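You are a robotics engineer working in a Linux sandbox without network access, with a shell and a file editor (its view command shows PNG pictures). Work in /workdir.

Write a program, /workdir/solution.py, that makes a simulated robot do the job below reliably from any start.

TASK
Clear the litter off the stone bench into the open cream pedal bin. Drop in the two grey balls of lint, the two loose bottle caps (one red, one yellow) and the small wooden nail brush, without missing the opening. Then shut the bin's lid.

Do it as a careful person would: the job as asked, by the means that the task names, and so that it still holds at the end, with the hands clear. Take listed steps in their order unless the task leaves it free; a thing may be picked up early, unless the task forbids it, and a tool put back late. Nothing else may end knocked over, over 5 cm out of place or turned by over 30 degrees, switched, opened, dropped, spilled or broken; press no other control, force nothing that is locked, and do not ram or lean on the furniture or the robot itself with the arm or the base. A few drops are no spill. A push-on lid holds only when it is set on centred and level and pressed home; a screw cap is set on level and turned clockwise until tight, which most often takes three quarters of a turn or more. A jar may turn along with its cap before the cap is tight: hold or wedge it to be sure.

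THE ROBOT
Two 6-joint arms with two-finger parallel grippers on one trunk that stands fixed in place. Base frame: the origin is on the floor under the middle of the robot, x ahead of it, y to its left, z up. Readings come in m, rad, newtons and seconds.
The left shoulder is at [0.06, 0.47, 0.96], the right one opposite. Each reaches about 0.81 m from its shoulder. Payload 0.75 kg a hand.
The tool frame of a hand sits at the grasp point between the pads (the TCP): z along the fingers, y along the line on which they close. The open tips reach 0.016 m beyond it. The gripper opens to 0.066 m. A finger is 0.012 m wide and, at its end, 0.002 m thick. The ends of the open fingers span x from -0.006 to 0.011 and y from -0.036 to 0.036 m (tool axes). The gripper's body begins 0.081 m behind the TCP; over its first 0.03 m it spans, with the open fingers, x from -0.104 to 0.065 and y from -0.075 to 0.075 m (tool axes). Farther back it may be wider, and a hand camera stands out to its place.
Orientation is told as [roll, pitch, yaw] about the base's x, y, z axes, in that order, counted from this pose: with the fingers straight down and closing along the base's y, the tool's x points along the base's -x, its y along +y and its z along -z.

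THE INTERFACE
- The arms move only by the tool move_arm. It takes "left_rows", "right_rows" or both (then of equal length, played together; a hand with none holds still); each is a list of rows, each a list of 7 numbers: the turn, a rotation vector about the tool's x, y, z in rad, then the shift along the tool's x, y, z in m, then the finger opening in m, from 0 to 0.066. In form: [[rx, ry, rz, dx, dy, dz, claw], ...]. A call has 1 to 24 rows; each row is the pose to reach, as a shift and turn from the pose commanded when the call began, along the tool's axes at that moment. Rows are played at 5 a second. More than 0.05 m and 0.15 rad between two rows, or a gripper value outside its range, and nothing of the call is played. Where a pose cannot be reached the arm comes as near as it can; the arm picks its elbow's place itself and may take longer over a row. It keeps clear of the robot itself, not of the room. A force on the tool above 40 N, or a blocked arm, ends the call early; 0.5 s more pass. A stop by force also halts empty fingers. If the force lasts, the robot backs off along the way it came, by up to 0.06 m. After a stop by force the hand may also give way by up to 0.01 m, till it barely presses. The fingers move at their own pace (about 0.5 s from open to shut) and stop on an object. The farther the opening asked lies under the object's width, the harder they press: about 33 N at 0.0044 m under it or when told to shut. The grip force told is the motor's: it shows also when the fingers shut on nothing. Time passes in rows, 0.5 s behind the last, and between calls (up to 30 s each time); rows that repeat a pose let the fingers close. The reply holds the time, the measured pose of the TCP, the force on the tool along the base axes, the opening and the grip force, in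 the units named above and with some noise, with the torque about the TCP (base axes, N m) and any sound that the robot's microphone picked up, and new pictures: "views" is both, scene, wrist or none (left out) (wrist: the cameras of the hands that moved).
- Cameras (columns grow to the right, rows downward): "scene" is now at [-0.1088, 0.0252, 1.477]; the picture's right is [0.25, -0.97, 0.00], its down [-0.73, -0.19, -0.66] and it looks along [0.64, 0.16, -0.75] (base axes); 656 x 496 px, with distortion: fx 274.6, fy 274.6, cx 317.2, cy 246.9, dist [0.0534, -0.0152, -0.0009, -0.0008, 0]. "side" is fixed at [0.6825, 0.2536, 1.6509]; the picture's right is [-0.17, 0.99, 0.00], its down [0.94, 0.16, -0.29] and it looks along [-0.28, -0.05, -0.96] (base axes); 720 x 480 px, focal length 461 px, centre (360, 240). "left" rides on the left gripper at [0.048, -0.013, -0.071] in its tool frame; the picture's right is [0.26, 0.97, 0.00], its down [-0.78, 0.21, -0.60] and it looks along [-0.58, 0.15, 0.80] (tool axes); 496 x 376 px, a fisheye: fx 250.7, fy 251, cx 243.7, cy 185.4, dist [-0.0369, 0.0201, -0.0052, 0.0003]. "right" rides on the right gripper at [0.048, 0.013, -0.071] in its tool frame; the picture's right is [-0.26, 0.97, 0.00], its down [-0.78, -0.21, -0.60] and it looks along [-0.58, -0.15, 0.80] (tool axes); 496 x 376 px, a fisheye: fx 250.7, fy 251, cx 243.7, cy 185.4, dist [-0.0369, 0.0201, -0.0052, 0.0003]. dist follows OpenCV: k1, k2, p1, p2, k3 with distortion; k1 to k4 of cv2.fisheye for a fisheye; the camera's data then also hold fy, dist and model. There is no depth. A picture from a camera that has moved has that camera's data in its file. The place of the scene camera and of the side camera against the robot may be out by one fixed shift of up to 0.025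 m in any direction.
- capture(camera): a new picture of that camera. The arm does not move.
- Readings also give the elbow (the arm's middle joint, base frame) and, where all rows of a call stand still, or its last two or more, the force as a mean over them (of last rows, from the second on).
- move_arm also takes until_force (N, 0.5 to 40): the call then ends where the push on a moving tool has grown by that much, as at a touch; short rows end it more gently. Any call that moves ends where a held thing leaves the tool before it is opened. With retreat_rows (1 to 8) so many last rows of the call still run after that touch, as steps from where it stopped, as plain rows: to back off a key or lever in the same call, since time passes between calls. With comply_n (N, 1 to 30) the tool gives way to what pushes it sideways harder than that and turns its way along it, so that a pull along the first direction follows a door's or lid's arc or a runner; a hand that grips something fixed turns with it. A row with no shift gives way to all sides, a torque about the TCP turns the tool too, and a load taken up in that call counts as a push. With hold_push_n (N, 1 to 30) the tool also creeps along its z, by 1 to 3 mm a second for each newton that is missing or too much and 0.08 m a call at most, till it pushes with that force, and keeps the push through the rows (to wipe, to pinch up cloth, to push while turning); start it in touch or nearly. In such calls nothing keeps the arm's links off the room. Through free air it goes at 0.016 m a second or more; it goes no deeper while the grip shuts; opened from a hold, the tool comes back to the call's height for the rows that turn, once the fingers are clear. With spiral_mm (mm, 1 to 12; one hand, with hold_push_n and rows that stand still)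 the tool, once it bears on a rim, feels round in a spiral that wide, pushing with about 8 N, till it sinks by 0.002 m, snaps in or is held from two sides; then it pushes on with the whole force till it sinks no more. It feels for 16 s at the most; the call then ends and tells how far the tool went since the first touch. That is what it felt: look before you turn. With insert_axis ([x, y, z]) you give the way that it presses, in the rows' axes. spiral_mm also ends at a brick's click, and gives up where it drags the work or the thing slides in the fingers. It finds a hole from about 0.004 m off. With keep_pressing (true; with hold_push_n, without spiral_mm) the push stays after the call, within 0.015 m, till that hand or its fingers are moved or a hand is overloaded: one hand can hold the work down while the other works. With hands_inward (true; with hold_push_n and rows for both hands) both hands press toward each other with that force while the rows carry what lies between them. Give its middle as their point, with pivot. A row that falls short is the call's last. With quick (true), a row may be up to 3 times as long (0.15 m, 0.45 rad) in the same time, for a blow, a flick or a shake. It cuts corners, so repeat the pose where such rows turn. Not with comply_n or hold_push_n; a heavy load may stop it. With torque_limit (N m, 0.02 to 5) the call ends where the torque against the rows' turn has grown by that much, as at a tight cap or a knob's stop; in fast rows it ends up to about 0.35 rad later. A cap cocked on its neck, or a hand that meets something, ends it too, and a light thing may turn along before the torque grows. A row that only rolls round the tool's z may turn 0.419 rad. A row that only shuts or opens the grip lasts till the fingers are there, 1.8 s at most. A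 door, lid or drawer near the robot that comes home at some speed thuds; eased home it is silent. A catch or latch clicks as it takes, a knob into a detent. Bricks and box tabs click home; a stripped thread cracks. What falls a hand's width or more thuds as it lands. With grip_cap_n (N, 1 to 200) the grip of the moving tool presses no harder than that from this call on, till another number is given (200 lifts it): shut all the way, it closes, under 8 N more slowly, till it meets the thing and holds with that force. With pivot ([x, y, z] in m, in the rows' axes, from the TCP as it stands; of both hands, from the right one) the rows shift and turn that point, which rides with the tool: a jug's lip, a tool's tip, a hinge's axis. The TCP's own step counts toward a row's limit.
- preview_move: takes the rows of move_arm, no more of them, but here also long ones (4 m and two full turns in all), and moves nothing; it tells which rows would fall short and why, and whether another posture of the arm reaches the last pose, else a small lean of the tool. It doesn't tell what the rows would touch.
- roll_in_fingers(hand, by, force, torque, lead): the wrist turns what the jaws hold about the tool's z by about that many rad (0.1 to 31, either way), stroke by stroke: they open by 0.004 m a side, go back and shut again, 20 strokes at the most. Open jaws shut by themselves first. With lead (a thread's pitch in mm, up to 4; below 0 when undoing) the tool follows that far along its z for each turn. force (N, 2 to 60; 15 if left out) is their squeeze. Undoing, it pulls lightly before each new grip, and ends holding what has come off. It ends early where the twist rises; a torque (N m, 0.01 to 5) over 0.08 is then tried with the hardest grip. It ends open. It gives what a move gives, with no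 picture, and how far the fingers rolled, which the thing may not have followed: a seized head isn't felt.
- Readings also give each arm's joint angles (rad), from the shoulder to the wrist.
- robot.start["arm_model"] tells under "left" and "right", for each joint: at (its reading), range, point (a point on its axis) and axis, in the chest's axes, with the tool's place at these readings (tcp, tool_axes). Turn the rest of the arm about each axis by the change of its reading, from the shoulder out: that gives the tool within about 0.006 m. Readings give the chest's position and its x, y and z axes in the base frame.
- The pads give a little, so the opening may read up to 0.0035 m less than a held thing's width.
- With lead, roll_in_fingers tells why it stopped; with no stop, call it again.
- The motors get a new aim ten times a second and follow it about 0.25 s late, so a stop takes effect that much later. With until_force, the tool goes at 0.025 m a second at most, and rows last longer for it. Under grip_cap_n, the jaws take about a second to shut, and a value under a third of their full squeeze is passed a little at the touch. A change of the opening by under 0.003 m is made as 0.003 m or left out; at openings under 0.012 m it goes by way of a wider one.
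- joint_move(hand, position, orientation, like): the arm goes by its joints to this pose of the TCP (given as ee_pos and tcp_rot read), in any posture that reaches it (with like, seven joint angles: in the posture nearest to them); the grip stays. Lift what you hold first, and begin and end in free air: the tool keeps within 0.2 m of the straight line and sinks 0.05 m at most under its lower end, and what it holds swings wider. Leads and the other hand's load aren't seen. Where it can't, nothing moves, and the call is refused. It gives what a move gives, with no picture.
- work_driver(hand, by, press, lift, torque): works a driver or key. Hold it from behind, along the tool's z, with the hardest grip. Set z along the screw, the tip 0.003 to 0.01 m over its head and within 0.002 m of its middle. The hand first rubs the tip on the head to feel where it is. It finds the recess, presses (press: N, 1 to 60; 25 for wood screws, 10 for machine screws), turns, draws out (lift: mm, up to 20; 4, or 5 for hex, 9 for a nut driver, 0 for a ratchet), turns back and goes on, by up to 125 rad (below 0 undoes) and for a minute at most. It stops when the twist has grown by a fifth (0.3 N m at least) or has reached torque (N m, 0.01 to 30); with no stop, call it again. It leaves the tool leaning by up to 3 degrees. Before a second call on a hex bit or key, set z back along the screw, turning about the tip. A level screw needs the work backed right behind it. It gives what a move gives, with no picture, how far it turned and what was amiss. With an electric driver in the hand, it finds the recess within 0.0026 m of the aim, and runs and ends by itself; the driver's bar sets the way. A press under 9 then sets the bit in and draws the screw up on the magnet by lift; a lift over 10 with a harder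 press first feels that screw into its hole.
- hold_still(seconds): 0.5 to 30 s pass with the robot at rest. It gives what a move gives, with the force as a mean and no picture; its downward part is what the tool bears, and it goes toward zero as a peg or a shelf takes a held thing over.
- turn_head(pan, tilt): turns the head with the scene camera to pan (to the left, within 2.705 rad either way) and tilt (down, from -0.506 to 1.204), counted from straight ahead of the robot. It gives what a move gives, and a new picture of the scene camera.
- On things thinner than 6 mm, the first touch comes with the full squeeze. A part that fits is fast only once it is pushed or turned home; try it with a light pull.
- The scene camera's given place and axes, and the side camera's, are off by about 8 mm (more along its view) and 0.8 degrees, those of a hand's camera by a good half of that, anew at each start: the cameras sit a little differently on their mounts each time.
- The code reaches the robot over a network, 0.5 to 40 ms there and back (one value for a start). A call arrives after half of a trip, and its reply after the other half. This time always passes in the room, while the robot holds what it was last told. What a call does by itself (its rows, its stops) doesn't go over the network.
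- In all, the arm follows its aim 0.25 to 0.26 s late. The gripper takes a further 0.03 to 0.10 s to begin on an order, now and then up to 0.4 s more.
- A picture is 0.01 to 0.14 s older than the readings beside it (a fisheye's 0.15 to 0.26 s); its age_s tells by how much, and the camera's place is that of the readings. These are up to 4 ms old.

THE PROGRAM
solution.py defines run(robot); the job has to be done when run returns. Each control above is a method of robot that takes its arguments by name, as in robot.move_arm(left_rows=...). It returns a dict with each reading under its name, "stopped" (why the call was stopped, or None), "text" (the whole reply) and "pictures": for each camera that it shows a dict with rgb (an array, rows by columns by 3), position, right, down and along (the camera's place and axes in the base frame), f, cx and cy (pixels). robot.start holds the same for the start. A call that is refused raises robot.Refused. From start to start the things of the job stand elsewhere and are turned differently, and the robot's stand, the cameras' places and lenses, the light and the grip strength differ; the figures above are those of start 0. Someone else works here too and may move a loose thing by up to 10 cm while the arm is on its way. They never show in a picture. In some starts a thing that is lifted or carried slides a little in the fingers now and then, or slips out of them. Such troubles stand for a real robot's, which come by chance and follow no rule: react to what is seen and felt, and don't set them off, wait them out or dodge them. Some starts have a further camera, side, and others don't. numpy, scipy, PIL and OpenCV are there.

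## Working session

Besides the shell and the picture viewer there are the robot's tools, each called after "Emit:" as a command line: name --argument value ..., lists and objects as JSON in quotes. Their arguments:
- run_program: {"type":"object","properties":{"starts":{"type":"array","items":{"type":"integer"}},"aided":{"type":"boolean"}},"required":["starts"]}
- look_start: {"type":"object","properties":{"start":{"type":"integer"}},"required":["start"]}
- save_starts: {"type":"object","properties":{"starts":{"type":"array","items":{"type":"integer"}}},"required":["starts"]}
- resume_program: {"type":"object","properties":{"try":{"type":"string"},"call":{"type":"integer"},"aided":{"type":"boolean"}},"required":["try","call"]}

Start 0 reads:
clock: 0.0
left_ee_pos: [0.3623, 0.3707, 1.0438]
left_tcp_rot: [0.004, 0.009, -0.002]
left_contact_force: [1.4, -0.4, -0.7]
left_wrist_torque: [0.03, 0.03, 0.02]
left_width: 0.0661
left_finger_force: 0.1
left_joint angles: [0.318, -0.127, 0.0, 1.772, -0.002, 1.51, 0.316]
left_elbow: [0.0801, 0.4631, 1.2649]
right_ee_pos: [0.2884, 0.0249, 0.9645]
right_tcp_rot: [-0.014, 0.007, 0.002]
right_contact_force: [-1.0, 0.3, -0.9]
right_wrist_torque: [0.04, 0.01, 0.0]
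right_width: 0.0661
right_finger_force: 0.0
right_joint angles: [1.138, 0.757, 0.0, 0.723, 0.0, 1.677, 1.136]
right_elbow: [0.164, -0.2438, 1.137]
chest position: [0.0001, 0.0001, 0.9599]
chest axes: [[1.0, -0.0002, 0.0], [0.0002, 1.0, 0.0], [0.0, 0.0, 1.0]]
head pan, tilt: [0.251, 0.853]
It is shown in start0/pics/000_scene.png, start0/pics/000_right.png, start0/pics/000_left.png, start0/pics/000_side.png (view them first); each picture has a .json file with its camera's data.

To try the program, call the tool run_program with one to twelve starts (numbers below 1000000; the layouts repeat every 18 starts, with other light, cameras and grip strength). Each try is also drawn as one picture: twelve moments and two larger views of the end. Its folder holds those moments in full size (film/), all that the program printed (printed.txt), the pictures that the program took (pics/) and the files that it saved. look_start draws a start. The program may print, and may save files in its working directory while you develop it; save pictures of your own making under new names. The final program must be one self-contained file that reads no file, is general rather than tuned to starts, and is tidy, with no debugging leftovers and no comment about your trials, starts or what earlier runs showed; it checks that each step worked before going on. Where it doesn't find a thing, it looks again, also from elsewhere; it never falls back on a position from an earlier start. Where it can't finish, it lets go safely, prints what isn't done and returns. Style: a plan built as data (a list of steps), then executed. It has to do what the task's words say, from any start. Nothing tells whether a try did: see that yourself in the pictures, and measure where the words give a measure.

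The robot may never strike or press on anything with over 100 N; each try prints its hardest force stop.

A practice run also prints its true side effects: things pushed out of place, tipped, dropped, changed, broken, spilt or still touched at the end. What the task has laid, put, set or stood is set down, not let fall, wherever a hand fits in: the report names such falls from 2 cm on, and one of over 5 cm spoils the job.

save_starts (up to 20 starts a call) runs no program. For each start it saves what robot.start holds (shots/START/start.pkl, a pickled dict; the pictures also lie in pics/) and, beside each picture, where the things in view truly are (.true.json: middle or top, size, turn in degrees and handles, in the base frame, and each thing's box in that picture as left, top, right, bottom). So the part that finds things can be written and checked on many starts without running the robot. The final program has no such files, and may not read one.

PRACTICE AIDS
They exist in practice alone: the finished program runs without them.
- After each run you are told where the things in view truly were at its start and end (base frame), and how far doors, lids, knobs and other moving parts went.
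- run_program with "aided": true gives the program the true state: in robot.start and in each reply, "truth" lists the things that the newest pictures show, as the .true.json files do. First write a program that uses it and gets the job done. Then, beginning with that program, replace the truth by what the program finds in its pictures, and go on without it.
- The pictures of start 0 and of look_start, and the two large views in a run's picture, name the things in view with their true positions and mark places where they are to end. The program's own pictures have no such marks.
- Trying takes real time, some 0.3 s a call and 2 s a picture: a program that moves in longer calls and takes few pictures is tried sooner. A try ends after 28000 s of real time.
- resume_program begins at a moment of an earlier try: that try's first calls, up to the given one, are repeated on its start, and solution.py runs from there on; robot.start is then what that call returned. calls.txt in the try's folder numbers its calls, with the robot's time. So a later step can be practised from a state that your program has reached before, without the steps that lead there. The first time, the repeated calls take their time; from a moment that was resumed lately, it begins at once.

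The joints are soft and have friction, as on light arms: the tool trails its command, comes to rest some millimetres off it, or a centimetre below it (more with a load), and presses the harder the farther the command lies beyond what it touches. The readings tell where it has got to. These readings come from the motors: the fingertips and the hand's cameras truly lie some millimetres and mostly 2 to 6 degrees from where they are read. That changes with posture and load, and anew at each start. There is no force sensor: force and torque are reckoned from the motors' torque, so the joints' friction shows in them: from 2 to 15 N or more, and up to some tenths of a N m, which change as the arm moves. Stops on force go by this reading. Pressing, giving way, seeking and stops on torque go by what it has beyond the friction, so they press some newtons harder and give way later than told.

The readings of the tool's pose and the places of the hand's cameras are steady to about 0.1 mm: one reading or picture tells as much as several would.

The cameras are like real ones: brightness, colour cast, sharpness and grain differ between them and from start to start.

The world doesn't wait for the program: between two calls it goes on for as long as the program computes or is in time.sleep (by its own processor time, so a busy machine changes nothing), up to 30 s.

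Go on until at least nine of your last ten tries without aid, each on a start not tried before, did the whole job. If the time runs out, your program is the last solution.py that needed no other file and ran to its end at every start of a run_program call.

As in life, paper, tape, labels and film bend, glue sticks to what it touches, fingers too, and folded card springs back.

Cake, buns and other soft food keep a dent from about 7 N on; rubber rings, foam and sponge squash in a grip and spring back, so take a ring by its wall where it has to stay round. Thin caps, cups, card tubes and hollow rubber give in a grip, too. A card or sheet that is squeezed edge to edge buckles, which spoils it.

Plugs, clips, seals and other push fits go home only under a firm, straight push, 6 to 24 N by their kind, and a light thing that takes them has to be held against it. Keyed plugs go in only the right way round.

```bash
cd /workdir; ls -laR . | head -50; cat start0/pics/*.json; nproc; free -g; python3 -c "import cv2, scipy, numpy; print(cv2.__version__, scipy.__version__, numpy.__version__)"; pip list 2>/dev/null
```

```text
.:
total 16
drwxr-xr-x  4 agent agent 4096 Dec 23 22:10 .
drwxr-xr-x 22 root  root  4096 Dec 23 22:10 ..
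drwxr-xr-x  2 agent agent 4096 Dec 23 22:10 pics
drwxr-xr-x  3 agent agent 4096 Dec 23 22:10 start0

./pics:
total 8
drwxr-xr-x 2 agent agent 4096 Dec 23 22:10 .
drwxr-xr-x 4 agent agent 4096 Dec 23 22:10 ..

./start0:
total 12
drwxr-xr-x 3 agent agent 4096 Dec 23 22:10 .
drwxr-xr-x 4 agent agent 4096 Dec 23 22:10 ..
drwxr-xr-x 2 agent agent 4096 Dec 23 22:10 pics

./start0/pics:
total 1628
drwxr-xr-x 2 agent agent   4096 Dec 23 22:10 .
drwxr-xr-x 3 agent agent   4096 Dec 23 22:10 ..
-rw-r--r-- 1 agent agent    272 Jan  1  1970 000_left.json
-rw-r--r-- 1 agent agent 287985 Jan  1  1970 000_left.png
-rw-r--r-- 1 agent agent    275 Jan  1  1970 000_right.json
-rw-r--r-- 1 agent agent 272784 Jan  1  1970 000_right.png
-rw-r--r-- 1 agent agent    278 Jan  1  1970 000_scene.json
-rw-r--r-- 1 agent agent 545199 Jan  1  1970 000_scene.png
-rw-r--r-- 1 agent agent    197 Jan  1  1970 000_side.json
-rw-r--r-- 1 agent agent 524701 Jan  1  1970 000_side.png
{"position": [0.3153, 0.358, 1.115], "right": [-0.2543, 0.9671, 0.0072], "down": [0.782, 0.2013, 0.5899], "along": [0.5691, 0.1557, -0.8074], "f": 250.7, "cx": 243.7, "cy": 185.4, "fy": 251.0, "dist": [-0.0369, 0.0201, -0.0052, 0.0003], "model": "fisheye", "age_s": 0.233}{"position": [0.2412, 0.0382, 1.0351], "right": [0.2541, 0.967, -0.0151], "down": [0.7806, -0.1958, 0.5934], "along": [0.5709, -0.1625, -0.8048], "f": 250.7, "cx": 243.7, "cy": 185.4, "fy": 251.0, "dist": [-0.0369, 0.0201, -0.0052, 0.0003], "model": "fisheye", "age_s": 0.25}{"position": [-0.1088, 0.0252, 1.477], "right": [0.2478, -0.9688, 0.0], "down": [-0.7296, -0.1867, -0.6579], "along": [0.6374, 0.1631, -0.7531], "f": 274.6, "cx": 317.2, "cy": 246.9, "fy": 274.6, "dist": [0.0534, -0.0152, -0.0009, -0.0008, 0], "model": "radial", "age_s": 0.035}{"position": [0.6825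, 0.2536, 1.6509], "right": [-0.1678, 0.9858, 0.0], "down": [0.9447, 0.1608, -0.2858], "along": [-0.2817, -0.048, -0.9583], "f": 460.7, "cx": 360.0, "cy": 240.0, "age_s": 0.102}2
               total        used        free      shared  buff/cache   available
Mem:               3           0           3           0           0           3
Swap:              0           0           0
4.12.0 1.16.1 2.3.5
```

View /workdir/start0/pics/000_scene.png

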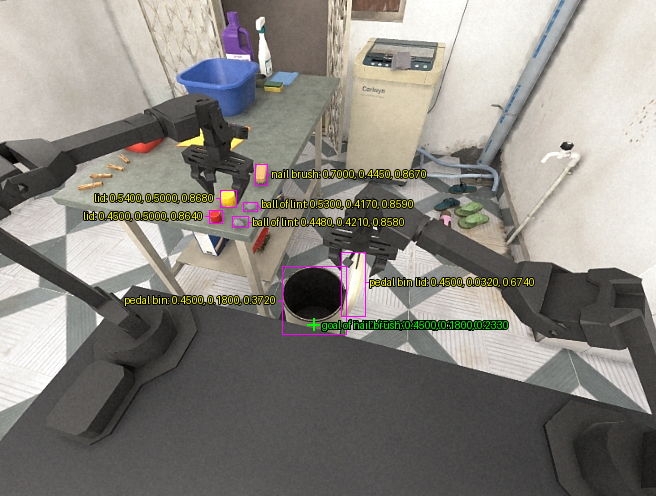

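View /workdir/start0/pics/000_right.png

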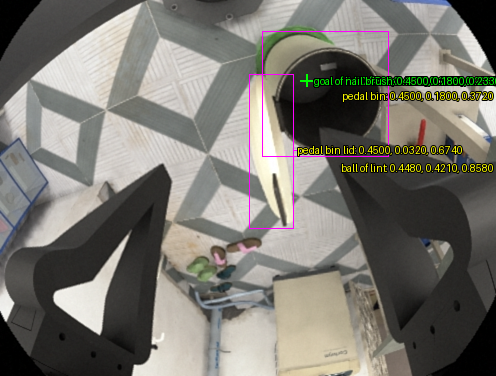

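View /workdir/start0/pics/000_left.png

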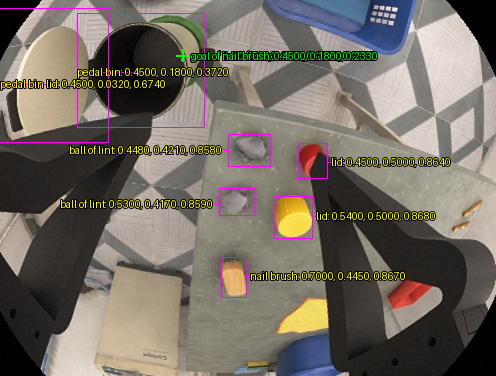

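View /workdir/start0/pics/000_side.png

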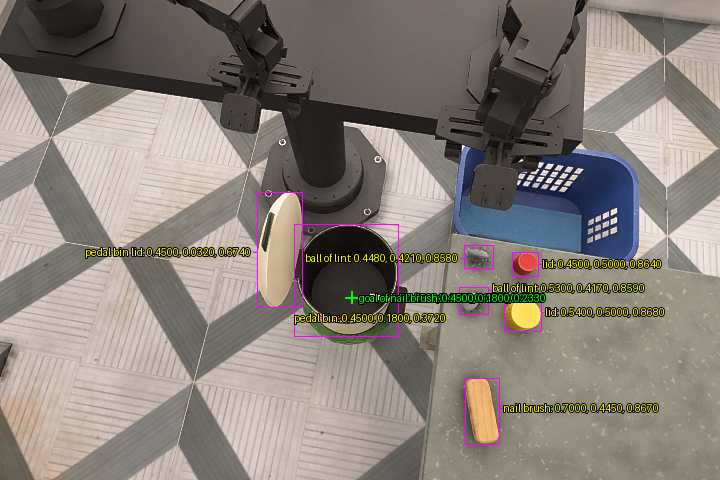

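Emit:
save_starts --starts '[0,1,2,3,4,5,6,7,8,9,10,11,12,13,14,15,16,17]'

```text
shots/0: start.pkl, pics/000_scene.true.json, pics/000_right.true.json, pics/000_left.true.json, pics/000_side.true.json
shots/1: start.pkl, pics/000_scene.true.json, pics/000_right.true.json, pics/000_left.true.json, pics/000_side.true.json
shots/2: start.pkl, pics/000_scene.true.json, pics/000_right.true.json, pics/000_left.true.json, pics/000_side.true.json
shots/3: start.pkl, pics/000_scene.true.json, pics/000_right.true.json, pics/000_left.true.json, pics/000_side.true.json
shots/4: start.pkl, pics/000_scene.true.json, pics/000_right.true.json, pics/000_left.true.json, pics/000_side.true.json
shots/5: start.pkl, pics/000_scene.true.json, pics/000_right.true.json, pics/000_left.true.json, pics/000_side.true.json
shots/6: start.pkl, pics/000_scene.true.json, pics/000_right.true.json, pics/000_left.true.json, pics/000_side.true.json
shots/7: start.pkl, pics/000_scene.true.json, pics/000_right.true.json, pics/000_left.true.json, pics/000_side.true.json
shots/8: start.pkl, pics/000_scene.true.json, pics/000_right.true.json, pics/000_left.true.json, pics/000_side.true.json
shots/9: start.pkl, pics/000_scene.true.json, pics/000_right.true.json, pics/000_left.true.json, pics/000_side.true.json
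shots/10: start.pkl, pics/000_scene.true.json, pics/000_right.true.json, pics/000_left.true.json, pics/000_side.true.json
shots/11: start.pkl, pics/000_scene.true.json, pics/000_right.true.json, pics/000_left.true.json, pics/000_side.true.json
shots/12: start.pkl, pics/000_scene.true.json, pics/000_right.true.json, pics/000_left.true.json, pics/000_side.true.json
shots/13: start.pkl, pics/000_scene.true.json, pics/000_right.true.json, pics/000_left.true.json, pics/000_side.true.json
shots/14: start.pkl, pics/000_scene.true.json, pics/000_right.true.json, pics/000_left.true.json, pics/000_side.true.json
shots/15: start.pkl, pics/000_scene.true.json, pics/000_right.true.json, pics/000_left.true.json, pics/000_side.true.json
shots/16: start.pkl, pics/000_scene.true.json, pics/000_right.true.json, pics/000_left.true.json, pics/000_side.true.json
shots/17: start.pkl, pics/000_scene.true.json, pics/000_right.true.json, pics/000_left.true.json, pics/000_side.true.json
```

```bash
cd /workdir; ls shots/0 shots/0/pics; cat shots/0/pics/000_scene.true.json; echo; python3 -c "
import pickle
s=pickle.load(open('shots/0/start.pkl','rb'))
for k,v in s.items():
    if k=='pictures':
        for c,p in v.items(): print(c,{a:(b if a!='rgb' else b.shape) for a,b in p.items()})
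    else: print(k,':',v)
"
```

```text
shots/0:
pics
start.pkl

shots/0/pics:
000_left.json
000_left.png
000_left.true.json
000_right.json
000_right.png
000_right.true.json
000_scene.json
000_scene.png
000_scene.true.json
000_side.json
000_side.png
000_side.true.json
{"time_s": 0.0, "things": [{"name": "ball of lint", "centre": [0.448, 0.421, 0.858], "corners": [[0.463, 0.425, 0.855], [0.448, 0.436, 0.863], [0.436, 0.422, 0.856], [0.445, 0.402, 0.857]], "top_z": 0.869, "box": [232, 216, 248, 227]}, {"name": "pedal bin", "centre": [0.45, 0.18, 0.372], "size": [0.25, 0.25, 0.345], "yaw": 180.0, "tilt": 0, "foot_top_z": [0.2, 0.545], "box": [282, 266, 346, 334]}, {"name": "ball of lint", "centre": [0.53, 0.417, 0.859], "corners": [[0.546, 0.413, 0.866], [0.525, 0.436, 0.857], [0.515, 0.417, 0.858], [0.535, 0.401, 0.855]], "top_z": 0.869, "box": [243, 202, 257, 211]}, {"name": "lid", "centre": [0.45, 0.5, 0.864], "size": [0.036, 0.036, 0.028], "yaw": -90.0, "tilt": 0, "foot_top_z": [0.85, 0.878], "box": [209, 210, 222, 223]}, {"name": "lid", "centre": [0.54, 0.5, 0.868], "size": [0.05, 0.05, 0.036], "yaw": -90.0, "tilt": 0, "foot_top_z": [0.85, 0.886], "box": [220, 190, 236, 207]}, {"name": "nail brush", "centre": [0.7, 0.445, 0.867], "size": [0.095, 0.036, 0.034], "yaw": 17.0, "tilt": 0, "foot_top_z": [0.85, 0.884], "box": [255, 164, 267, 185]}, {"name": "pedal bin lid", "centre": [0.45, 0.032, 0.674], "handles": [[0.45, 0.035, 0.81]], "moves": "turns", "axis": [1.0, 0.0, 0.0], "pivot": [0.45, 0.055, 0.549], "now": 94.0, "shut_open": [0.0, 94.0], "box": [341, 252, 365, 316]}]}
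stopped : None
text : clock: 0.0
left_ee_pos: [0.3623, 0.3707, 1.0438]
left_tcp_rot: [0.004, 0.009, -0.002]
left_contact_force: [1.4, -0.4, -0.7]
left_wrist_torque: [0.03, 0.03, 0.02]
left_width: 0.0661
left_finger_force: 0.1
left_joint angles: [0.318, -0.127, 0.0, 1.772, -0.002, 1.51, 0.316]
left_elbow: [0.0801, 0.4631, 1.2649]
right_ee_pos: [0.2884, 0.0249, 0.9645]
right_tcp_rot: [-0.014, 0.007, 0.002]
right_contact_force: [-1.0, 0.3, -0.9]
right_wrist_torque: [0.04, 0.01, 0.0]
right_width: 0.0661
right_finger_force: 0.0
right_joint angles: [1.138, 0.757, 0.0, 0.723, 0.0, 1.677, 1.136]
right_elbow: [0.164, -0.2438, 1.137]
chest position: [0.0001, 0.0001, 0.9599]
chest axes: [[1.0, -0.0002, 0.0], [0.0002, 1.0, 0.0], [0.0, 0.0, 1.0]]
head pan, tilt: [0.251, 0.853]
clock : 0.0
left_ee_pos : [0.3623, 0.3707, 1.0438]
left_tcp_rot : [0.004, 0.009, -0.002]
left_contact_force : [1.4, -0.4, -0.7]
left_wrist_torque : [0.03, 0.03, 0.02]
left_width : 0.0661
left_finger_force : 0.1
left_joint angles : [0.318, -0.127, 0.0, 1.772, -0.002, 1.51, 0.316]
left_elbow : [0.0801, 0.4631, 1.2649]
right_ee_pos : [0.2884, 0.0249, 0.9645]
right_tcp_rot : [-0.014, 0.007, 0.002]
right_contact_force : [-1.0, 0.3, -0.9]
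right_wrist_torque : [0.04, 0.01, 0.0]
right_width : 0.0661
right_finger_force : 0.0
right_joint angles : [1.138, 0.757, 0.0, 0.723, 0.0, 1.677, 1.136]
right_elbow : [0.164, -0.2438, 1.137]
chest position : [0.0001, 0.0001, 0.9599]
chest axes : [[1.0, -0.0002, 0.0], [0.0002, 1.0, 0.0], [0.0, 0.0, 1.0]]
head pan, tilt : [0.251, 0.853]
scene {'position': array([-0.1088,  0.0252,  1.477 ]), 'right': array([ 0.2478, -0.9688,  0.    ]), 'down': array([-0.7296, -0.1867, -0.6579]), 'along': array([ 0.6374,  0.1631, -0.7531]), 'f': 274.6, 'cx': 317.2, 'cy': 246.9, 'fy': 274.6, 'dist': array([ 0.0534, -0.0152, -0.0009, -0.0008,  0.    ]), 'model': 'radial', 'age_s': 0.035, 'rgb': (496, 656, 3)}
right {'position': array([0.2412, 0.0382, 1.0351]), 'right': array([ 0.2541,  0.967 , -0.0151]), 'down': array([ 0.7806, -0.1958,  0.5934]), 'along': array([ 0.5709, -0.1625, -0.8048]), 'f': 250.7, 'cx': 243.7, 'cy': 185.4, 'fy': 251.0, 'dist': array([-0.0369,  0.0201, -0.0052,  0.0003]), 'model': 'fisheye', 'age_s': 0.25, 'rgb': (376, 496, 3)}
left {'position': array([0.3153, 0.358 , 1.115 ]), 'right': array([-0.2543,  0.9671,  0.0072]), 'down': array([0.782 , 0.2013, 0.5899]), 'along': array([ 0.5691,  0.1557, -0.8074]), 'f': 250.7, 'cx': 243.7, 'cy': 185.4, 'fy': 251.0, 'dist': array([-0.0369,  0.0201, -0.0052,  0.0003]), 'model': 'fisheye', 'age_s': 0.233, 'rgb': (376, 496, 3)}
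side {'position': array([0.6825, 0.2536, 1.6509]), 'right': array([-0.1678,  0.9858,  0.    ]), 'down': array([ 0.9447,  0.1608, -0.2858]), 'along': array([-0.2817, -0.048 , -0.9583]), 'f': 460.7, 'cx': 360.0, 'cy': 240.0, 'age_s': 0.102, 'rgb': (480, 720, 3)}
arm_model : {'left': {'at': [0.318, -0.12811, 0.0, 1.77064, -0.00087, 1.50936, 0.31556], 'range': [[-3.05433, 3.05433], [-1.81514, 1.22173], [0.0, 0.0], [0.03491, 3.10669], [-3.05433, 3.05433], [-1.8326, 2.19911], [-3.05433, 3.05433]], 'point': [[0.06, 0.47, -0.048], [0.06, 0.47, 0.0], [0.06, 0.47, 0.0], [0.0797, 0.4635, 0.3051], [0.2692, 0.4012, 0.2908], [0.3639, 0.37, 0.2836], [0.3629, 0.3704, 0.1789]], 'axis': [[0.0, 0.0, -1.0], [0.3126, 0.9499, 0.0], [0.0, 0.0, 0.0], [0.3126, 0.9499, 0.0], [-0.9474, 0.3118, 0.0718], [0.3127, 0.9499, 0.001], [0.0095, -0.0041, 0.9999]], 'slides': [False, False, False, False, False, False, False], 'tcp': [0.3621, 0.3708, 0.0839], 'tool_axes': [[-1.0, 0.0016, 0.0087], [0.0016, 1.0, 0.0041], [-0.0087, 0.0041, -1.0]]}, 'right': {'at': [1.13865, 0.75782, 0.0, 0.72187, 0.00052, 1.67796, 1.13621], 'range': [[-3.05433, 3.05433], [-1.81514, 1.22173], [0.0, 0.0], [0.03491, 3.10669], [-3.05433, 3.05433], [-1.8326, 2.19911], [-3.05433, 3.05433]], 'point': [[0.06, -0.47, -0.0481], [0.06, -0.47, 0.0], [0.06, -0.47, 0.0], [0.1645, -0.2435, 0.177], [0.2479, -0.0626, 0.1952], [0.2896, 0.0278, 0.2043], [0.2889, 0.0263, 0.0996]], 'axis': [[0.0, 0.0, 1.0], [-0.908, 0.4189, 0.0], [0.0, 0.0, 0.0], [-0.908, 0.4189, 0.0], [0.4171, 0.9043, 0.0911], [-0.9081, 0.4188, 0.0005], [-0.0072, -0.0144, -0.9999]], 'slides': [False, False, False, False, False, False, False], 'tcp': [0.2883, 0.0249, 0.0046], 'tool_axes': [[-1.0, -0.0016, 0.0064], [-0.0017, 0.9999, -0.0144], [-0.0064, -0.0144, -0.9999]]}}
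```

```bash
cd /workdir; cat > lib_truth.py <<'E'
import json,glob,pickle
import numpy as np
def truth(n):
    T={}
    for f in sorted(glob.glob(f'/workdir/shots/{n}/pics/*.true.json')):
        for t in json.load(open(f))['things']:
            T[(t['name'],tuple(t['centre']))]=t
    return list(T.values())
def start(n): return pickle.load(open(f'/workdir/shots/{n}/start.pkl','rb'))
E
python3 -c "
from lib_truth import *
for n in range(18):
    s=start(n)
    print('---',n,s['left_ee_pos'],s['right_ee_pos'],s['head pan, tilt'],s['chest position'],list(s['pictures']), s['pictures']['scene']['f'], s['pictures']['scene']['rgb'].shape,s['pictures']['left']['rgb'].shape,s['pictures']['left']['f'])
    for t in sorted(truth(n),key=lambda t:t['name']):
        print('   ',{k:v for k,v in t.items() if k not in('box','corners','tilt','moves')})
"
python3 -c "
from PIL import Image
for name in ['scene','side','left']:
  for k in range(2):
    ims=[Image.open(f'/workdir/shots/{n}/pics/000_{name}.png') for n in range(9*k,9*k+9)]
    W=Image.new('RGB',(656*3,496*3))
    for i,im in enumerate(ims): W.paste(im,(656*(i%3),496*(i//3)))
    W.save(f'/tmp/m_{name}{k}.png')
"
```

```text
--- 0 [0.3623, 0.3707, 1.0438] [0.2884, 0.0249, 0.9645] [0.251, 0.853] [0.0001, 0.0001, 0.9599] ['scene', 'right', 'left', 'side'] 274.6 (496, 656, 3) (376, 496, 3) 250.7
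    {'name': 'ball of lint', 'centre': [0.448, 0.421, 0.858], 'top_z': 0.869}
    {'name': 'ball of lint', 'centre': [0.53, 0.417, 0.859], 'top_z': 0.869}
    {'name': 'lid', 'centre': [0.45, 0.5, 0.864], 'size': [0.036, 0.036, 0.028], 'yaw': -90.0, 'foot_top_z': [0.85, 0.878]}
    {'name': 'lid', 'centre': [0.54, 0.5, 0.868], 'size': [0.05, 0.05, 0.036], 'yaw': -90.0, 'foot_top_z': [0.85, 0.886]}
    {'name': 'nail brush', 'centre': [0.7, 0.445, 0.867], 'size': [0.095, 0.036, 0.034], 'yaw': 17.0, 'foot_top_z': [0.85, 0.884]}
    {'name': 'pedal bin', 'centre': [0.45, 0.18, 0.372], 'size': [0.25, 0.25, 0.345], 'yaw': 180.0, 'foot_top_z': [0.2, 0.545]}
    {'name': 'pedal bin lid', 'centre': [0.45, 0.032, 0.674], 'handles': [[0.45, 0.035, 0.81]], 'axis': [1.0, 0.0, 0.0], 'pivot': [0.45, 0.055, 0.549], 'now': 94.0, 'shut_open': [0.0, 94.0]}
--- 1 [0.3952, 0.4347, 1.0209] [0.2891, -0.015, 1.0267] [0.36, 0.929] [-0.0001, 0.0002, 0.9599] ['scene', 'right', 'left', 'side'] 304.3 (496, 656, 3) (376, 496, 3) 250.7
    {'name': 'ball of lint', 'centre': [0.448, 0.421, 0.858], 'top_z': 0.869}
    {'name': 'ball of lint', 'centre': [0.53, 0.417, 0.859], 'top_z': 0.869}
    {'name': 'lid', 'centre': [0.45, 0.5, 0.864], 'size': [0.036, 0.036, 0.028], 'yaw': -90.0, 'foot_top_z': [0.85, 0.878]}
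    {'name': 'lid', 'centre': [0.54, 0.5, 0.868], 'size': [0.05, 0.05, 0.036], 'yaw': -90.0, 'foot_top_z': [0.85, 0.886]}
    {'name': 'nail brush', 'centre': [0.724, 0.484, 0.867], 'size': [0.095, 0.036, 0.034], 'yaw': 127.0, 'foot_top_z': [0.85, 0.884]}
    {'name': 'pedal bin', 'centre': [0.45, 0.18, 0.372], 'size': [0.25, 0.25, 0.345], 'yaw': 180.0, 'foot_top_z': [0.2, 0.545]}
    {'name': 'pedal bin lid', 'centre': [0.45, 0.032, 0.674], 'handles': [[0.45, 0.035, 0.81]], 'axis': [1.0, 0.0, 0.0], 'pivot': [0.45, 0.055, 0.549], 'now': 94.0, 'shut_open': [0.0, 94.0]}
--- 2 [0.3254, 0.3226, 1.082] [0.2888, 0.0131, 0.9648] [0.154, 1.016] [0.0001, -0.0, 0.96] ['scene', 'right', 'left', 'side'] 273.2 (496, 656, 3) (376, 496, 3) 250.7
    {'name': 'ball of lint', 'centre': [0.448, 0.421, 0.858], 'top_z': 0.869}
    {'name': 'ball of lint', 'centre': [0.53, 0.417, 0.859], 'top_z': 0.869}
    {'name': 'lid', 'centre': [0.45, 0.5, 0.864], 'size': [0.036, 0.036, 0.028], 'yaw': -90.0, 'foot_top_z': [0.85, 0.878]}
    {'name': 'lid', 'centre': [0.54, 0.5, 0.868], 'size': [0.05, 0.05, 0.036], 'yaw': -90.0, 'foot_top_z': [0.85, 0.886]}
    {'name': 'nail brush', 'centre': [0.663, 0.488, 0.867], 'size': [0.095, 0.036, 0.034], 'yaw': -48.0, 'foot_top_z': [0.85, 0.884]}
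    {'name': 'pedal bin', 'centre': [0.45, 0.18, 0.372], 'size': [0.25, 0.25, 0.345], 'yaw': 180.0, 'foot_top_z': [0.2, 0.545]}
    {'name': 'pedal bin lid', 'centre': [0.45, 0.032, 0.674], 'handles': [[0.45, 0.035, 0.81]], 'axis': [1.0, 0.0, 0.0], 'pivot': [0.45, 0.055, 0.549], 'now': 94.0, 'shut_open': [0.0, 94.0]}
--- 3 [0.3349, 0.3471, 0.9959] [0.3527, -0.0225, 0.9654] [0.319, 1.052] [-0.0, -0.0, 0.9598] ['scene', 'right', 'left', 'side'] 325.9 (496, 656, 3) (376, 496, 3) 250.7
    {'name': 'ball of lint', 'centre': [0.398, 0.371, 0.858], 'top_z': 0.869}
    {'name': 'ball of lint', 'centre': [0.48, 0.367, 0.859], 'top_z': 0.869}
    {'name': 'lid', 'centre': [0.4, 0.45, 0.864], 'size': [0.036, 0.036, 0.028], 'yaw': -90.0, 'foot_top_z': [0.85, 0.878]}
    {'name': 'lid', 'centre': [0.49, 0.45, 0.868], 'size': [0.05, 0.05, 0.036], 'yaw': -90.0, 'foot_top_z': [0.85, 0.886]}
    {'name': 'nail brush', 'centre': [0.668, 0.484, 0.867], 'size': [0.095, 0.036, 0.034], 'yaw': -153.0, 'foot_top_z': [0.85, 0.884]}
    {'name': 'pedal bin', 'centre': [0.4, 0.13, 0.372], 'size': [0.25, 0.25, 0.345], 'yaw': 180.0, 'foot_top_z': [0.2, 0.545]}
    {'name': 'pedal bin lid', 'centre': [0.4, -0.018, 0.674], 'handles': [[0.4, -0.015, 0.81]], 'axis': [1.0, 0.0, 0.0], 'pivot': [0.4, 0.005, 0.549], 'now': 94.0, 'shut_open': [0.0, 94.0]}
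--- 4 [0.2987, 0.3319, 1.0924] [0.2882, 0.026, 0.9648] [0.349, 0.922] [0.0001, 0.0001, 0.9601] ['scene', 'right', 'left', 'side'] 288.9 (496, 656, 3) (376, 496, 3) 250.7
    {'name': 'ball of lint', 'centre': [0.448, 0.421, 0.858], 'top_z': 0.869}
    {'name': 'ball of lint', 'centre': [0.53, 0.417, 0.859], 'top_z': 0.869}
    {'name': 'lid', 'centre': [0.45, 0.5, 0.864], 'size': [0.036, 0.036, 0.028], 'yaw': -90.0, 'foot_top_z': [0.85, 0.878]}
    {'name': 'lid', 'centre': [0.54, 0.5, 0.868], 'size': [0.05, 0.05, 0.036], 'yaw': -90.0, 'foot_top_z': [0.85, 0.886]}
    {'name': 'nail brush', 'centre': [0.657, 0.432, 0.867], 'size': [0.095, 0.036, 0.034], 'yaw': -104.0, 'foot_top_z': [0.85, 0.884]}
    {'name': 'pedal bin', 'centre': [0.45, 0.18, 0.372], 'size': [0.25, 0.25, 0.345], 'yaw': 180.0, 'foot_top_z': [0.2, 0.545]}
    {'name': 'pedal bin lid', 'centre': [0.45, 0.032, 0.674], 'handles': [[0.45, 0.035, 0.81]], 'axis': [1.0, 0.0, 0.0], 'pivot': [0.45, 0.055, 0.549], 'now': 94.0, 'shut_open': [0.0, 94.0]}
--- 5 [0.3306, 0.3295, 0.9958] [0.3531, 0.0109, 0.964] [0.333, 0.96] [0.0, 0.0, 0.96] ['scene', 'right', 'left', 'side'] 336.1 (496, 656, 3) (376, 496, 3) 250.7
    {'name': 'ball of lint', 'centre': [0.448, 0.421, 0.858], 'top_z': 0.869}
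    {'name': 'ball of lint', 'centre': [0.53, 0.417, 0.859], 'top_z': 0.869}
    {'name': 'lid', 'centre': [0.45, 0.5, 0.864], 'size': [0.036, 0.036, 0.028], 'yaw': -90.0, 'foot_top_z': [0.85, 0.878]}
    {'name': 'lid', 'centre': [0.54, 0.5, 0.868], 'size': [0.05, 0.05, 0.036], 'yaw': -90.0, 'foot_top_z': [0.85, 0.886]}
    {'name': 'nail brush', 'centre': [0.668, 0.57, 0.867], 'size': [0.095, 0.036, 0.034], 'yaw': 15.0, 'foot_top_z': [0.85, 0.884]}
    {'name': 'pedal bin', 'centre': [0.45, 0.18, 0.372], 'size': [0.25, 0.25, 0.345], 'yaw': 180.0, 'foot_top_z': [0.2, 0.545]}
    {'name': 'pedal bin lid', 'centre': [0.45, 0.032, 0.674], 'handles': [[0.45, 0.035, 0.81]], 'axis': [1.0, 0.0, 0.0], 'pivot': [0.45, 0.055, 0.549], 'now': 94.0, 'shut_open': [0.0, 94.0]}
--- 6 [0.4377, 0.3643, 1.0258] [0.3538, 0.0096, 0.9649] [0.45, 0.944] [-0.0001, 0.0001, 0.96] ['scene', 'right', 'left', 'side'] 281.8 (496, 656, 3) (376, 496, 3) 250.7
    {'name': 'ball of lint', 'centre': [0.398, 0.371, 0.858], 'top_z': 0.869}
    {'name': 'ball of lint', 'centre': [0.48, 0.367, 0.859], 'top_z': 0.869}
    {'name': 'lid', 'centre': [0.4, 0.45, 0.864], 'size': [0.036, 0.036, 0.028], 'yaw': -90.0, 'foot_top_z': [0.85, 0.878]}
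    {'name': 'lid', 'centre': [0.49, 0.45, 0.868], 'size': [0.05, 0.05, 0.036], 'yaw': -90.0, 'foot_top_z': [0.85, 0.886]}
    {'name': 'nail brush', 'centre': [0.691, 0.445, 0.867], 'size': [0.095, 0.036, 0.034], 'yaw': -159.0, 'foot_top_z': [0.85, 0.884]}
    {'name': 'pedal bin', 'centre': [0.4, 0.13, 0.372], 'size': [0.25, 0.25, 0.345], 'yaw': -180.0, 'foot_top_z': [0.2, 0.545]}
    {'name': 'pedal bin lid', 'centre': [0.4, -0.018, 0.674], 'handles': [[0.4, -0.015, 0.81]], 'axis': [1.0, 0.0, 0.0], 'pivot': [0.4, 0.005, 0.549], 'now': 94.0, 'shut_open': [0.0, 94.0]}
--- 7 [0.3915, 0.4381, 1.0198] [0.3507, -0.0491, 1.0089] [0.428, 1.0] [-0.0001, 0.0002, 0.96] ['scene', 'right', 'left', 'side'] 286.1 (496, 656, 3) (376, 496, 3) 250.7
    {'name': 'ball of lint', 'centre': [0.398, 0.371, 0.858], 'top_z': 0.869}
    {'name': 'ball of lint', 'centre': [0.48, 0.367, 0.859], 'top_z': 0.869}
    {'name': 'lid', 'centre': [0.4, 0.45, 0.864], 'size': [0.036, 0.036, 0.028], 'yaw': -90.0, 'foot_top_z': [0.85, 0.878]}
    {'name': 'lid', 'centre': [0.49, 0.45, 0.868], 'size': [0.05, 0.05, 0.036], 'yaw': -90.0, 'foot_top_z': [0.85, 0.886]}
    {'name': 'nail brush', 'centre': [0.617, 0.416, 0.867], 'size': [0.095, 0.036, 0.034], 'yaw': -160.0, 'foot_top_z': [0.85, 0.884]}
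    {'name': 'pedal bin', 'centre': [0.4, 0.13, 0.372], 'size': [0.25, 0.25, 0.345], 'yaw': 180.0, 'foot_top_z': [0.2, 0.545]}
    {'name': 'pedal bin lid', 'centre': [0.4, -0.018, 0.674], 'handles': [[0.4, -0.015, 0.81]], 'axis': [1.0, 0.0, 0.0], 'pivot': [0.4, 0.005, 0.549], 'now': 94.0, 'shut_open': [0.0, 94.0]}
--- 8 [0.3195, 0.3092, 1.0922] [0.3536, 0.0008, 0.964] [0.283, 0.979] [0.0, 0.0001, 0.9599] ['scene', 'right', 'left', 'side'] 321.3 (496, 656, 3) (376, 496, 3) 250.7
    {'name': 'ball of lint', 'centre': [0.398, 0.371, 0.858], 'top_z': 0.869}
    {'name': 'ball of lint', 'centre': [0.48, 0.367, 0.859], 'top_z': 0.869}
    {'name': 'lid', 'centre': [0.4, 0.45, 0.864], 'size': [0.036, 0.036, 0.028], 'yaw': -90.0, 'foot_top_z': [0.85, 0.878]}
    {'name': 'lid', 'centre': [0.49, 0.45, 0.868], 'size': [0.05, 0.05, 0.036], 'yaw': -90.0, 'foot_top_z': [0.85, 0.886]}
    {'name': 'nail brush', 'centre': [0.624, 0.535, 0.867], 'size': [0.095, 0.036, 0.034], 'yaw': -101.0, 'foot_top_z': [0.85, 0.884]}
    {'name': 'pedal bin', 'centre': [0.4, 0.13, 0.372], 'size': [0.25, 0.25, 0.345], 'yaw': 180.0, 'foot_top_z': [0.2, 0.545]}
    {'name': 'pedal bin lid', 'centre': [0.4, -0.018, 0.674], 'handles': [[0.4, -0.015, 0.81]], 'axis': [1.0, 0.0, 0.0], 'pivot': [0.4, 0.005, 0.549], 'now': 94.0, 'shut_open': [0.0, 94.0]}
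--- 9 [0.3416, 0.3953, 1.0831] [0.2885, 0.0217, 0.9644] [0.316, 0.977] [0.0001, 0.0001, 0.9601] ['scene', 'right', 'left', 'side'] 324.5 (496, 656, 3) (376, 496, 3) 250.7
    {'name': 'ball of lint', 'centre': [0.448, 0.421, 0.858], 'top_z': 0.869}
    {'name': 'ball of lint', 'centre': [0.53, 0.417, 0.859], 'top_z': 0.869}
    {'name': 'lid', 'centre': [0.45, 0.5, 0.864], 'size': [0.036, 0.036, 0.028], 'yaw': -90.0, 'foot_top_z': [0.85, 0.878]}
    {'name': 'lid', 'centre': [0.54, 0.5, 0.868], 'size': [0.05, 0.05, 0.036], 'yaw': -90.0, 'foot_top_z': [0.85, 0.886]}
    {'name': 'nail brush', 'centre': [0.671, 0.46, 0.867], 'size': [0.095, 0.036, 0.034], 'yaw': 177.0, 'foot_top_z': [0.85, 0.884]}
    {'name': 'pedal bin', 'centre': [0.45, 0.18, 0.372], 'size': [0.25, 0.25, 0.345], 'yaw': 180.0, 'foot_top_z': [0.2, 0.545]}
    {'name': 'pedal bin lid', 'centre': [0.45, 0.032, 0.674], 'handles': [[0.45, 0.035, 0.81]], 'axis': [1.0, 0.0, 0.0], 'pivot': [0.45, 0.055, 0.549], 'now': 94.0, 'shut_open': [0.0, 94.0]}
--- 10 [0.4305, 0.3981, 1.0476] [0.2889, -0.0212, 1.0048] [0.11, 0.843] [0.0001, 0.0001, 0.9601] ['scene', 'right', 'left', 'side'] 270.9 (496, 656, 3) (376, 496, 3) 250.7
    {'name': 'ball of lint', 'centre': [0.448, 0.421, 0.858], 'top_z': 0.869}
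    {'name': 'ball of lint', 'centre': [0.53, 0.417, 0.859], 'top_z': 0.869}
    {'name': 'lid', 'centre': [0.45, 0.5, 0.864], 'size': [0.036, 0.036, 0.028], 'yaw': -90.0, 'foot_top_z': [0.85, 0.878]}
    {'name': 'lid', 'centre': [0.54, 0.5, 0.868], 'size': [0.05, 0.05, 0.036], 'yaw': -90.0, 'foot_top_z': [0.85, 0.886]}
    {'name': 'nail brush', 'centre': [0.662, 0.497, 0.867], 'size': [0.095, 0.036, 0.034], 'yaw': -17.0, 'foot_top_z': [0.85, 0.884]}
    {'name': 'pedal bin', 'centre': [0.45, 0.18, 0.372], 'size': [0.25, 0.25, 0.345], 'yaw': 180.0, 'foot_top_z': [0.2, 0.545]}
    {'name': 'pedal bin lid', 'centre': [0.45, 0.032, 0.674], 'handles': [[0.45, 0.035, 0.81]], 'axis': [1.0, 0.0, 0.0], 'pivot': [0.45, 0.055, 0.549], 'now': 94.0, 'shut_open': [0.0, 94.0]}
--- 11 [0.3667, 0.4066, 1.0667] [0.3536, 0.0114, 0.9644] [0.087, 0.946] [0.0002, -0.0002, 0.96] ['scene', 'right', 'left', 'side'] 272.1 (496, 656, 3) (376, 496, 3) 250.7
    {'name': 'ball of lint', 'centre': [0.398, 0.371, 0.858], 'top_z': 0.869}
    {'name': 'ball of lint', 'centre': [0.48, 0.367, 0.859], 'top_z': 0.869}
    {'name': 'lid', 'centre': [0.4, 0.45, 0.864], 'size': [0.036, 0.036, 0.028], 'yaw': -90.0, 'foot_top_z': [0.85, 0.878]}
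    {'name': 'lid', 'centre': [0.49, 0.45, 0.868], 'size': [0.05, 0.05, 0.036], 'yaw': -90.0, 'foot_top_z': [0.85, 0.886]}
    {'name': 'nail brush', 'centre': [0.613, 0.536, 0.867], 'size': [0.095, 0.036, 0.034], 'yaw': 76.0, 'foot_top_z': [0.85, 0.884]}
    {'name': 'pedal bin', 'centre': [0.4, 0.13, 0.372], 'size': [0.25, 0.25, 0.345], 'yaw': 180.0, 'foot_top_z': [0.2, 0.545]}
    {'name': 'pedal bin lid', 'centre': [0.4, -0.018, 0.674], 'handles': [[0.4, -0.015, 0.81]], 'axis': [1.0, 0.0, 0.0], 'pivot': [0.4, 0.005, 0.549], 'now': 94.0, 'shut_open': [0.0, 94.0]}
--- 12 [0.411, 0.417, 1.0384] [0.3533, 0.0064, 0.9642] [0.176, 1.066] [0.0, 0.0002, 0.9598] ['scene', 'right', 'left', 'side'] 289.4 (496, 656, 3) (376, 496, 3) 250.7
    {'name': 'ball of lint', 'centre': [0.398, 0.371, 0.858], 'top_z': 0.869}
    {'name': 'ball of lint', 'centre': [0.48, 0.367, 0.859], 'top_z': 0.869}
    {'name': 'lid', 'centre': [0.4, 0.45, 0.864], 'size': [0.036, 0.036, 0.028], 'yaw': -90.0, 'foot_top_z': [0.85, 0.878]}
    {'name': 'lid', 'centre': [0.49, 0.45, 0.868], 'size': [0.05, 0.05, 0.036], 'yaw': -90.0, 'foot_top_z': [0.85, 0.886]}
    {'name': 'nail brush', 'centre': [0.585, 0.375, 0.867], 'size': [0.095, 0.036, 0.034], 'yaw': -91.0, 'foot_top_z': [0.85, 0.884]}
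    {'name': 'pedal bin', 'centre': [0.4, 0.13, 0.372], 'size': [0.25, 0.25, 0.345], 'yaw': -180.0, 'foot_top_z': [0.2, 0.545]}
    {'name': 'pedal bin lid', 'centre': [0.4, -0.018, 0.674], 'handles': [[0.4, -0.015, 0.81]], 'axis': [1.0, 0.0, 0.0], 'pivot': [0.4, 0.005, 0.549], 'now': 94.0, 'shut_open': [0.0, 94.0]}
--- 13 [0.4025, 0.4347, 1.0199] [0.2883, 0.0242, 0.9642] [0.541, 0.901] [-0.0, -0.0001, 0.96] ['scene', 'right', 'left', 'side'] 247.5 (496, 656, 3) (376, 496, 3) 250.7
    {'name': 'ball of lint', 'centre': [0.448, 0.421, 0.858], 'top_z': 0.869}
    {'name': 'ball of lint', 'centre': [0.53, 0.417, 0.859], 'top_z': 0.869}
    {'name': 'lid', 'centre': [0.45, 0.5, 0.864], 'size': [0.036, 0.036, 0.028], 'yaw': -90.0, 'foot_top_z': [0.85, 0.878]}
    {'name': 'lid', 'centre': [0.54, 0.5, 0.868], 'size': [0.05, 0.05, 0.036], 'yaw': -90.0, 'foot_top_z': [0.85, 0.886]}
    {'name': 'nail brush', 'centre': [0.735, 0.492, 0.867], 'size': [0.095, 0.036, 0.034], 'yaw': 118.0, 'foot_top_z': [0.85, 0.884]}
    {'name': 'pedal bin', 'centre': [0.45, 0.18, 0.372], 'size': [0.25, 0.25, 0.345], 'yaw': 180.0, 'foot_top_z': [0.2, 0.545]}
    {'name': 'pedal bin lid', 'centre': [0.45, 0.032, 0.674], 'handles': [[0.45, 0.035, 0.81]], 'axis': [1.0, 0.0, 0.0], 'pivot': [0.45, 0.055, 0.549], 'now': 94.0, 'shut_open': [0.0, 94.0]}
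--- 14 [0.3717, 0.3225, 1.0746] [0.289, -0.0165, 1.0212] [0.471, 0.925] [-0.0001, 0.0001, 0.9599] ['scene', 'right', 'left', 'side'] 335.7 (496, 656, 3) (376, 496, 3) 250.7
    {'name': 'ball of lint', 'centre': [0.448, 0.421, 0.858], 'top_z': 0.869}
    {'name': 'ball of lint', 'centre': [0.53, 0.417, 0.859], 'top_z': 0.869}
    {'name': 'lid', 'centre': [0.45, 0.5, 0.864], 'size': [0.036, 0.036, 0.028], 'yaw': -90.0, 'foot_top_z': [0.85, 0.878]}
    {'name': 'lid', 'centre': [0.54, 0.5, 0.868], 'size': [0.05, 0.05, 0.036], 'yaw': -90.0, 'foot_top_z': [0.85, 0.886]}
    {'name': 'nail brush', 'centre': [0.721, 0.467, 0.867], 'size': [0.095, 0.036, 0.034], 'yaw': -106.0, 'foot_top_z': [0.85, 0.884]}
    {'name': 'pedal bin', 'centre': [0.45, 0.18, 0.372], 'size': [0.25, 0.25, 0.345], 'yaw': 180.0, 'foot_top_z': [0.2, 0.545]}
    {'name': 'pedal bin lid', 'centre': [0.45, 0.032, 0.674], 'handles': [[0.45, 0.035, 0.81]], 'axis': [1.0, 0.0, 0.0], 'pivot': [0.45, 0.055, 0.549], 'now': 94.0, 'shut_open': [0.0, 94.0]}
--- 15 [0.4041, 0.3674, 1.0201] [0.3529, -0.02, 0.9646] [0.152, 0.962] [0.0, 0.0001, 0.9601] ['scene', 'right', 'left', 'side'] 308.0 (496, 656, 3) (376, 496, 3) 250.7
    {'name': 'ball of lint', 'centre': [0.398, 0.371, 0.858], 'top_z': 0.869}
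    {'name': 'ball of lint', 'centre': [0.48, 0.367, 0.859], 'top_z': 0.869}
    {'name': 'lid', 'centre': [0.4, 0.45, 0.864], 'size': [0.036, 0.036, 0.028], 'yaw': -90.0, 'foot_top_z': [0.85, 0.878]}
    {'name': 'lid', 'centre': [0.49, 0.45, 0.868], 'size': [0.05, 0.05, 0.036], 'yaw': -90.0, 'foot_top_z': [0.85, 0.886]}
    {'name': 'nail brush', 'centre': [0.655, 0.348, 0.867], 'size': [0.095, 0.036, 0.034], 'yaw': 159.0, 'foot_top_z': [0.85, 0.884]}
    {'name': 'pedal bin', 'centre': [0.4, 0.13, 0.372], 'size': [0.25, 0.25, 0.345], 'yaw': 180.0, 'foot_top_z': [0.2, 0.545]}
    {'name': 'pedal bin lid', 'centre': [0.4, -0.018, 0.674], 'handles': [[0.4, -0.015, 0.81]], 'axis': [1.0, 0.0, 0.0], 'pivot': [0.4, 0.005, 0.549], 'now': 94.0, 'shut_open': [0.0, 94.0]}
--- 16 [0.3794, 0.4366, 1.0514] [0.2884, -0.0239, 0.9987] [0.293, 0.904] [0.0001, 0.0, 0.9599] ['scene', 'right', 'left', 'side'] 334.3 (496, 656, 3) (376, 496, 3) 250.7
    {'name': 'ball of lint', 'centre': [0.448, 0.421, 0.858], 'top_z': 0.869}
    {'name': 'ball of lint', 'centre': [0.53, 0.417, 0.859], 'top_z': 0.869}
    {'name': 'lid', 'centre': [0.45, 0.5, 0.864], 'size': [0.036, 0.036, 0.028], 'yaw': -90.0, 'foot_top_z': [0.85, 0.878]}
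    {'name': 'lid', 'centre': [0.54, 0.5, 0.868], 'size': [0.05, 0.05, 0.036], 'yaw': -90.0, 'foot_top_z': [0.85, 0.886]}
    {'name': 'nail brush', 'centre': [0.695, 0.578, 0.867], 'size': [0.095, 0.036, 0.034], 'yaw': -6.0, 'foot_top_z': [0.85, 0.884]}
    {'name': 'pedal bin', 'centre': [0.45, 0.18, 0.372], 'size': [0.25, 0.25, 0.345], 'yaw': 180.0, 'foot_top_z': [0.2, 0.545]}
    {'name': 'pedal bin lid', 'centre': [0.45, 0.032, 0.674], 'handles': [[0.45, 0.035, 0.81]], 'axis': [1.0, 0.0, 0.0], 'pivot': [0.45, 0.055, 0.549], 'now': 94.0, 'shut_open': [0.0, 94.0]}
--- 17 [0.3802, 0.3596, 1.0467] [0.3524, -0.0237, 0.9646] [0.23, 0.962] [0.0, -0.0001, 0.9598] ['scene', 'right', 'left', 'side'] 311.8 (496, 656, 3) (376, 496, 3) 250.7
    {'name': 'ball of lint', 'centre': [0.398, 0.371, 0.858], 'top_z': 0.869}
    {'name': 'ball of lint', 'centre': [0.48, 0.367, 0.859], 'top_z': 0.869}
    {'name': 'lid', 'centre': [0.4, 0.45, 0.864], 'size': [0.036, 0.036, 0.028], 'yaw': -90.0, 'foot_top_z': [0.85, 0.878]}
    {'name': 'lid', 'centre': [0.49, 0.45, 0.868], 'size': [0.05, 0.05, 0.036], 'yaw': -90.0, 'foot_top_z': [0.85, 0.886]}
    {'name': 'nail brush', 'centre': [0.596, 0.48, 0.867], 'size': [0.095, 0.036, 0.034], 'yaw': 81.0, 'foot_top_z': [0.85, 0.884]}
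    {'name': 'pedal bin', 'centre': [0.4, 0.13, 0.372], 'size': [0.25, 0.25, 0.345], 'yaw': 180.0, 'foot_top_z': [0.2, 0.545]}
    {'name': 'pedal bin lid', 'centre': [0.4, -0.018, 0.674], 'handles': [[0.4, -0.015, 0.81]], 'axis': [1.0, 0.0, 0.0], 'pivot': [0.4, 0.005, 0.549], 'now': 94.0, 'shut_open': [0.0, 94.0]}
```

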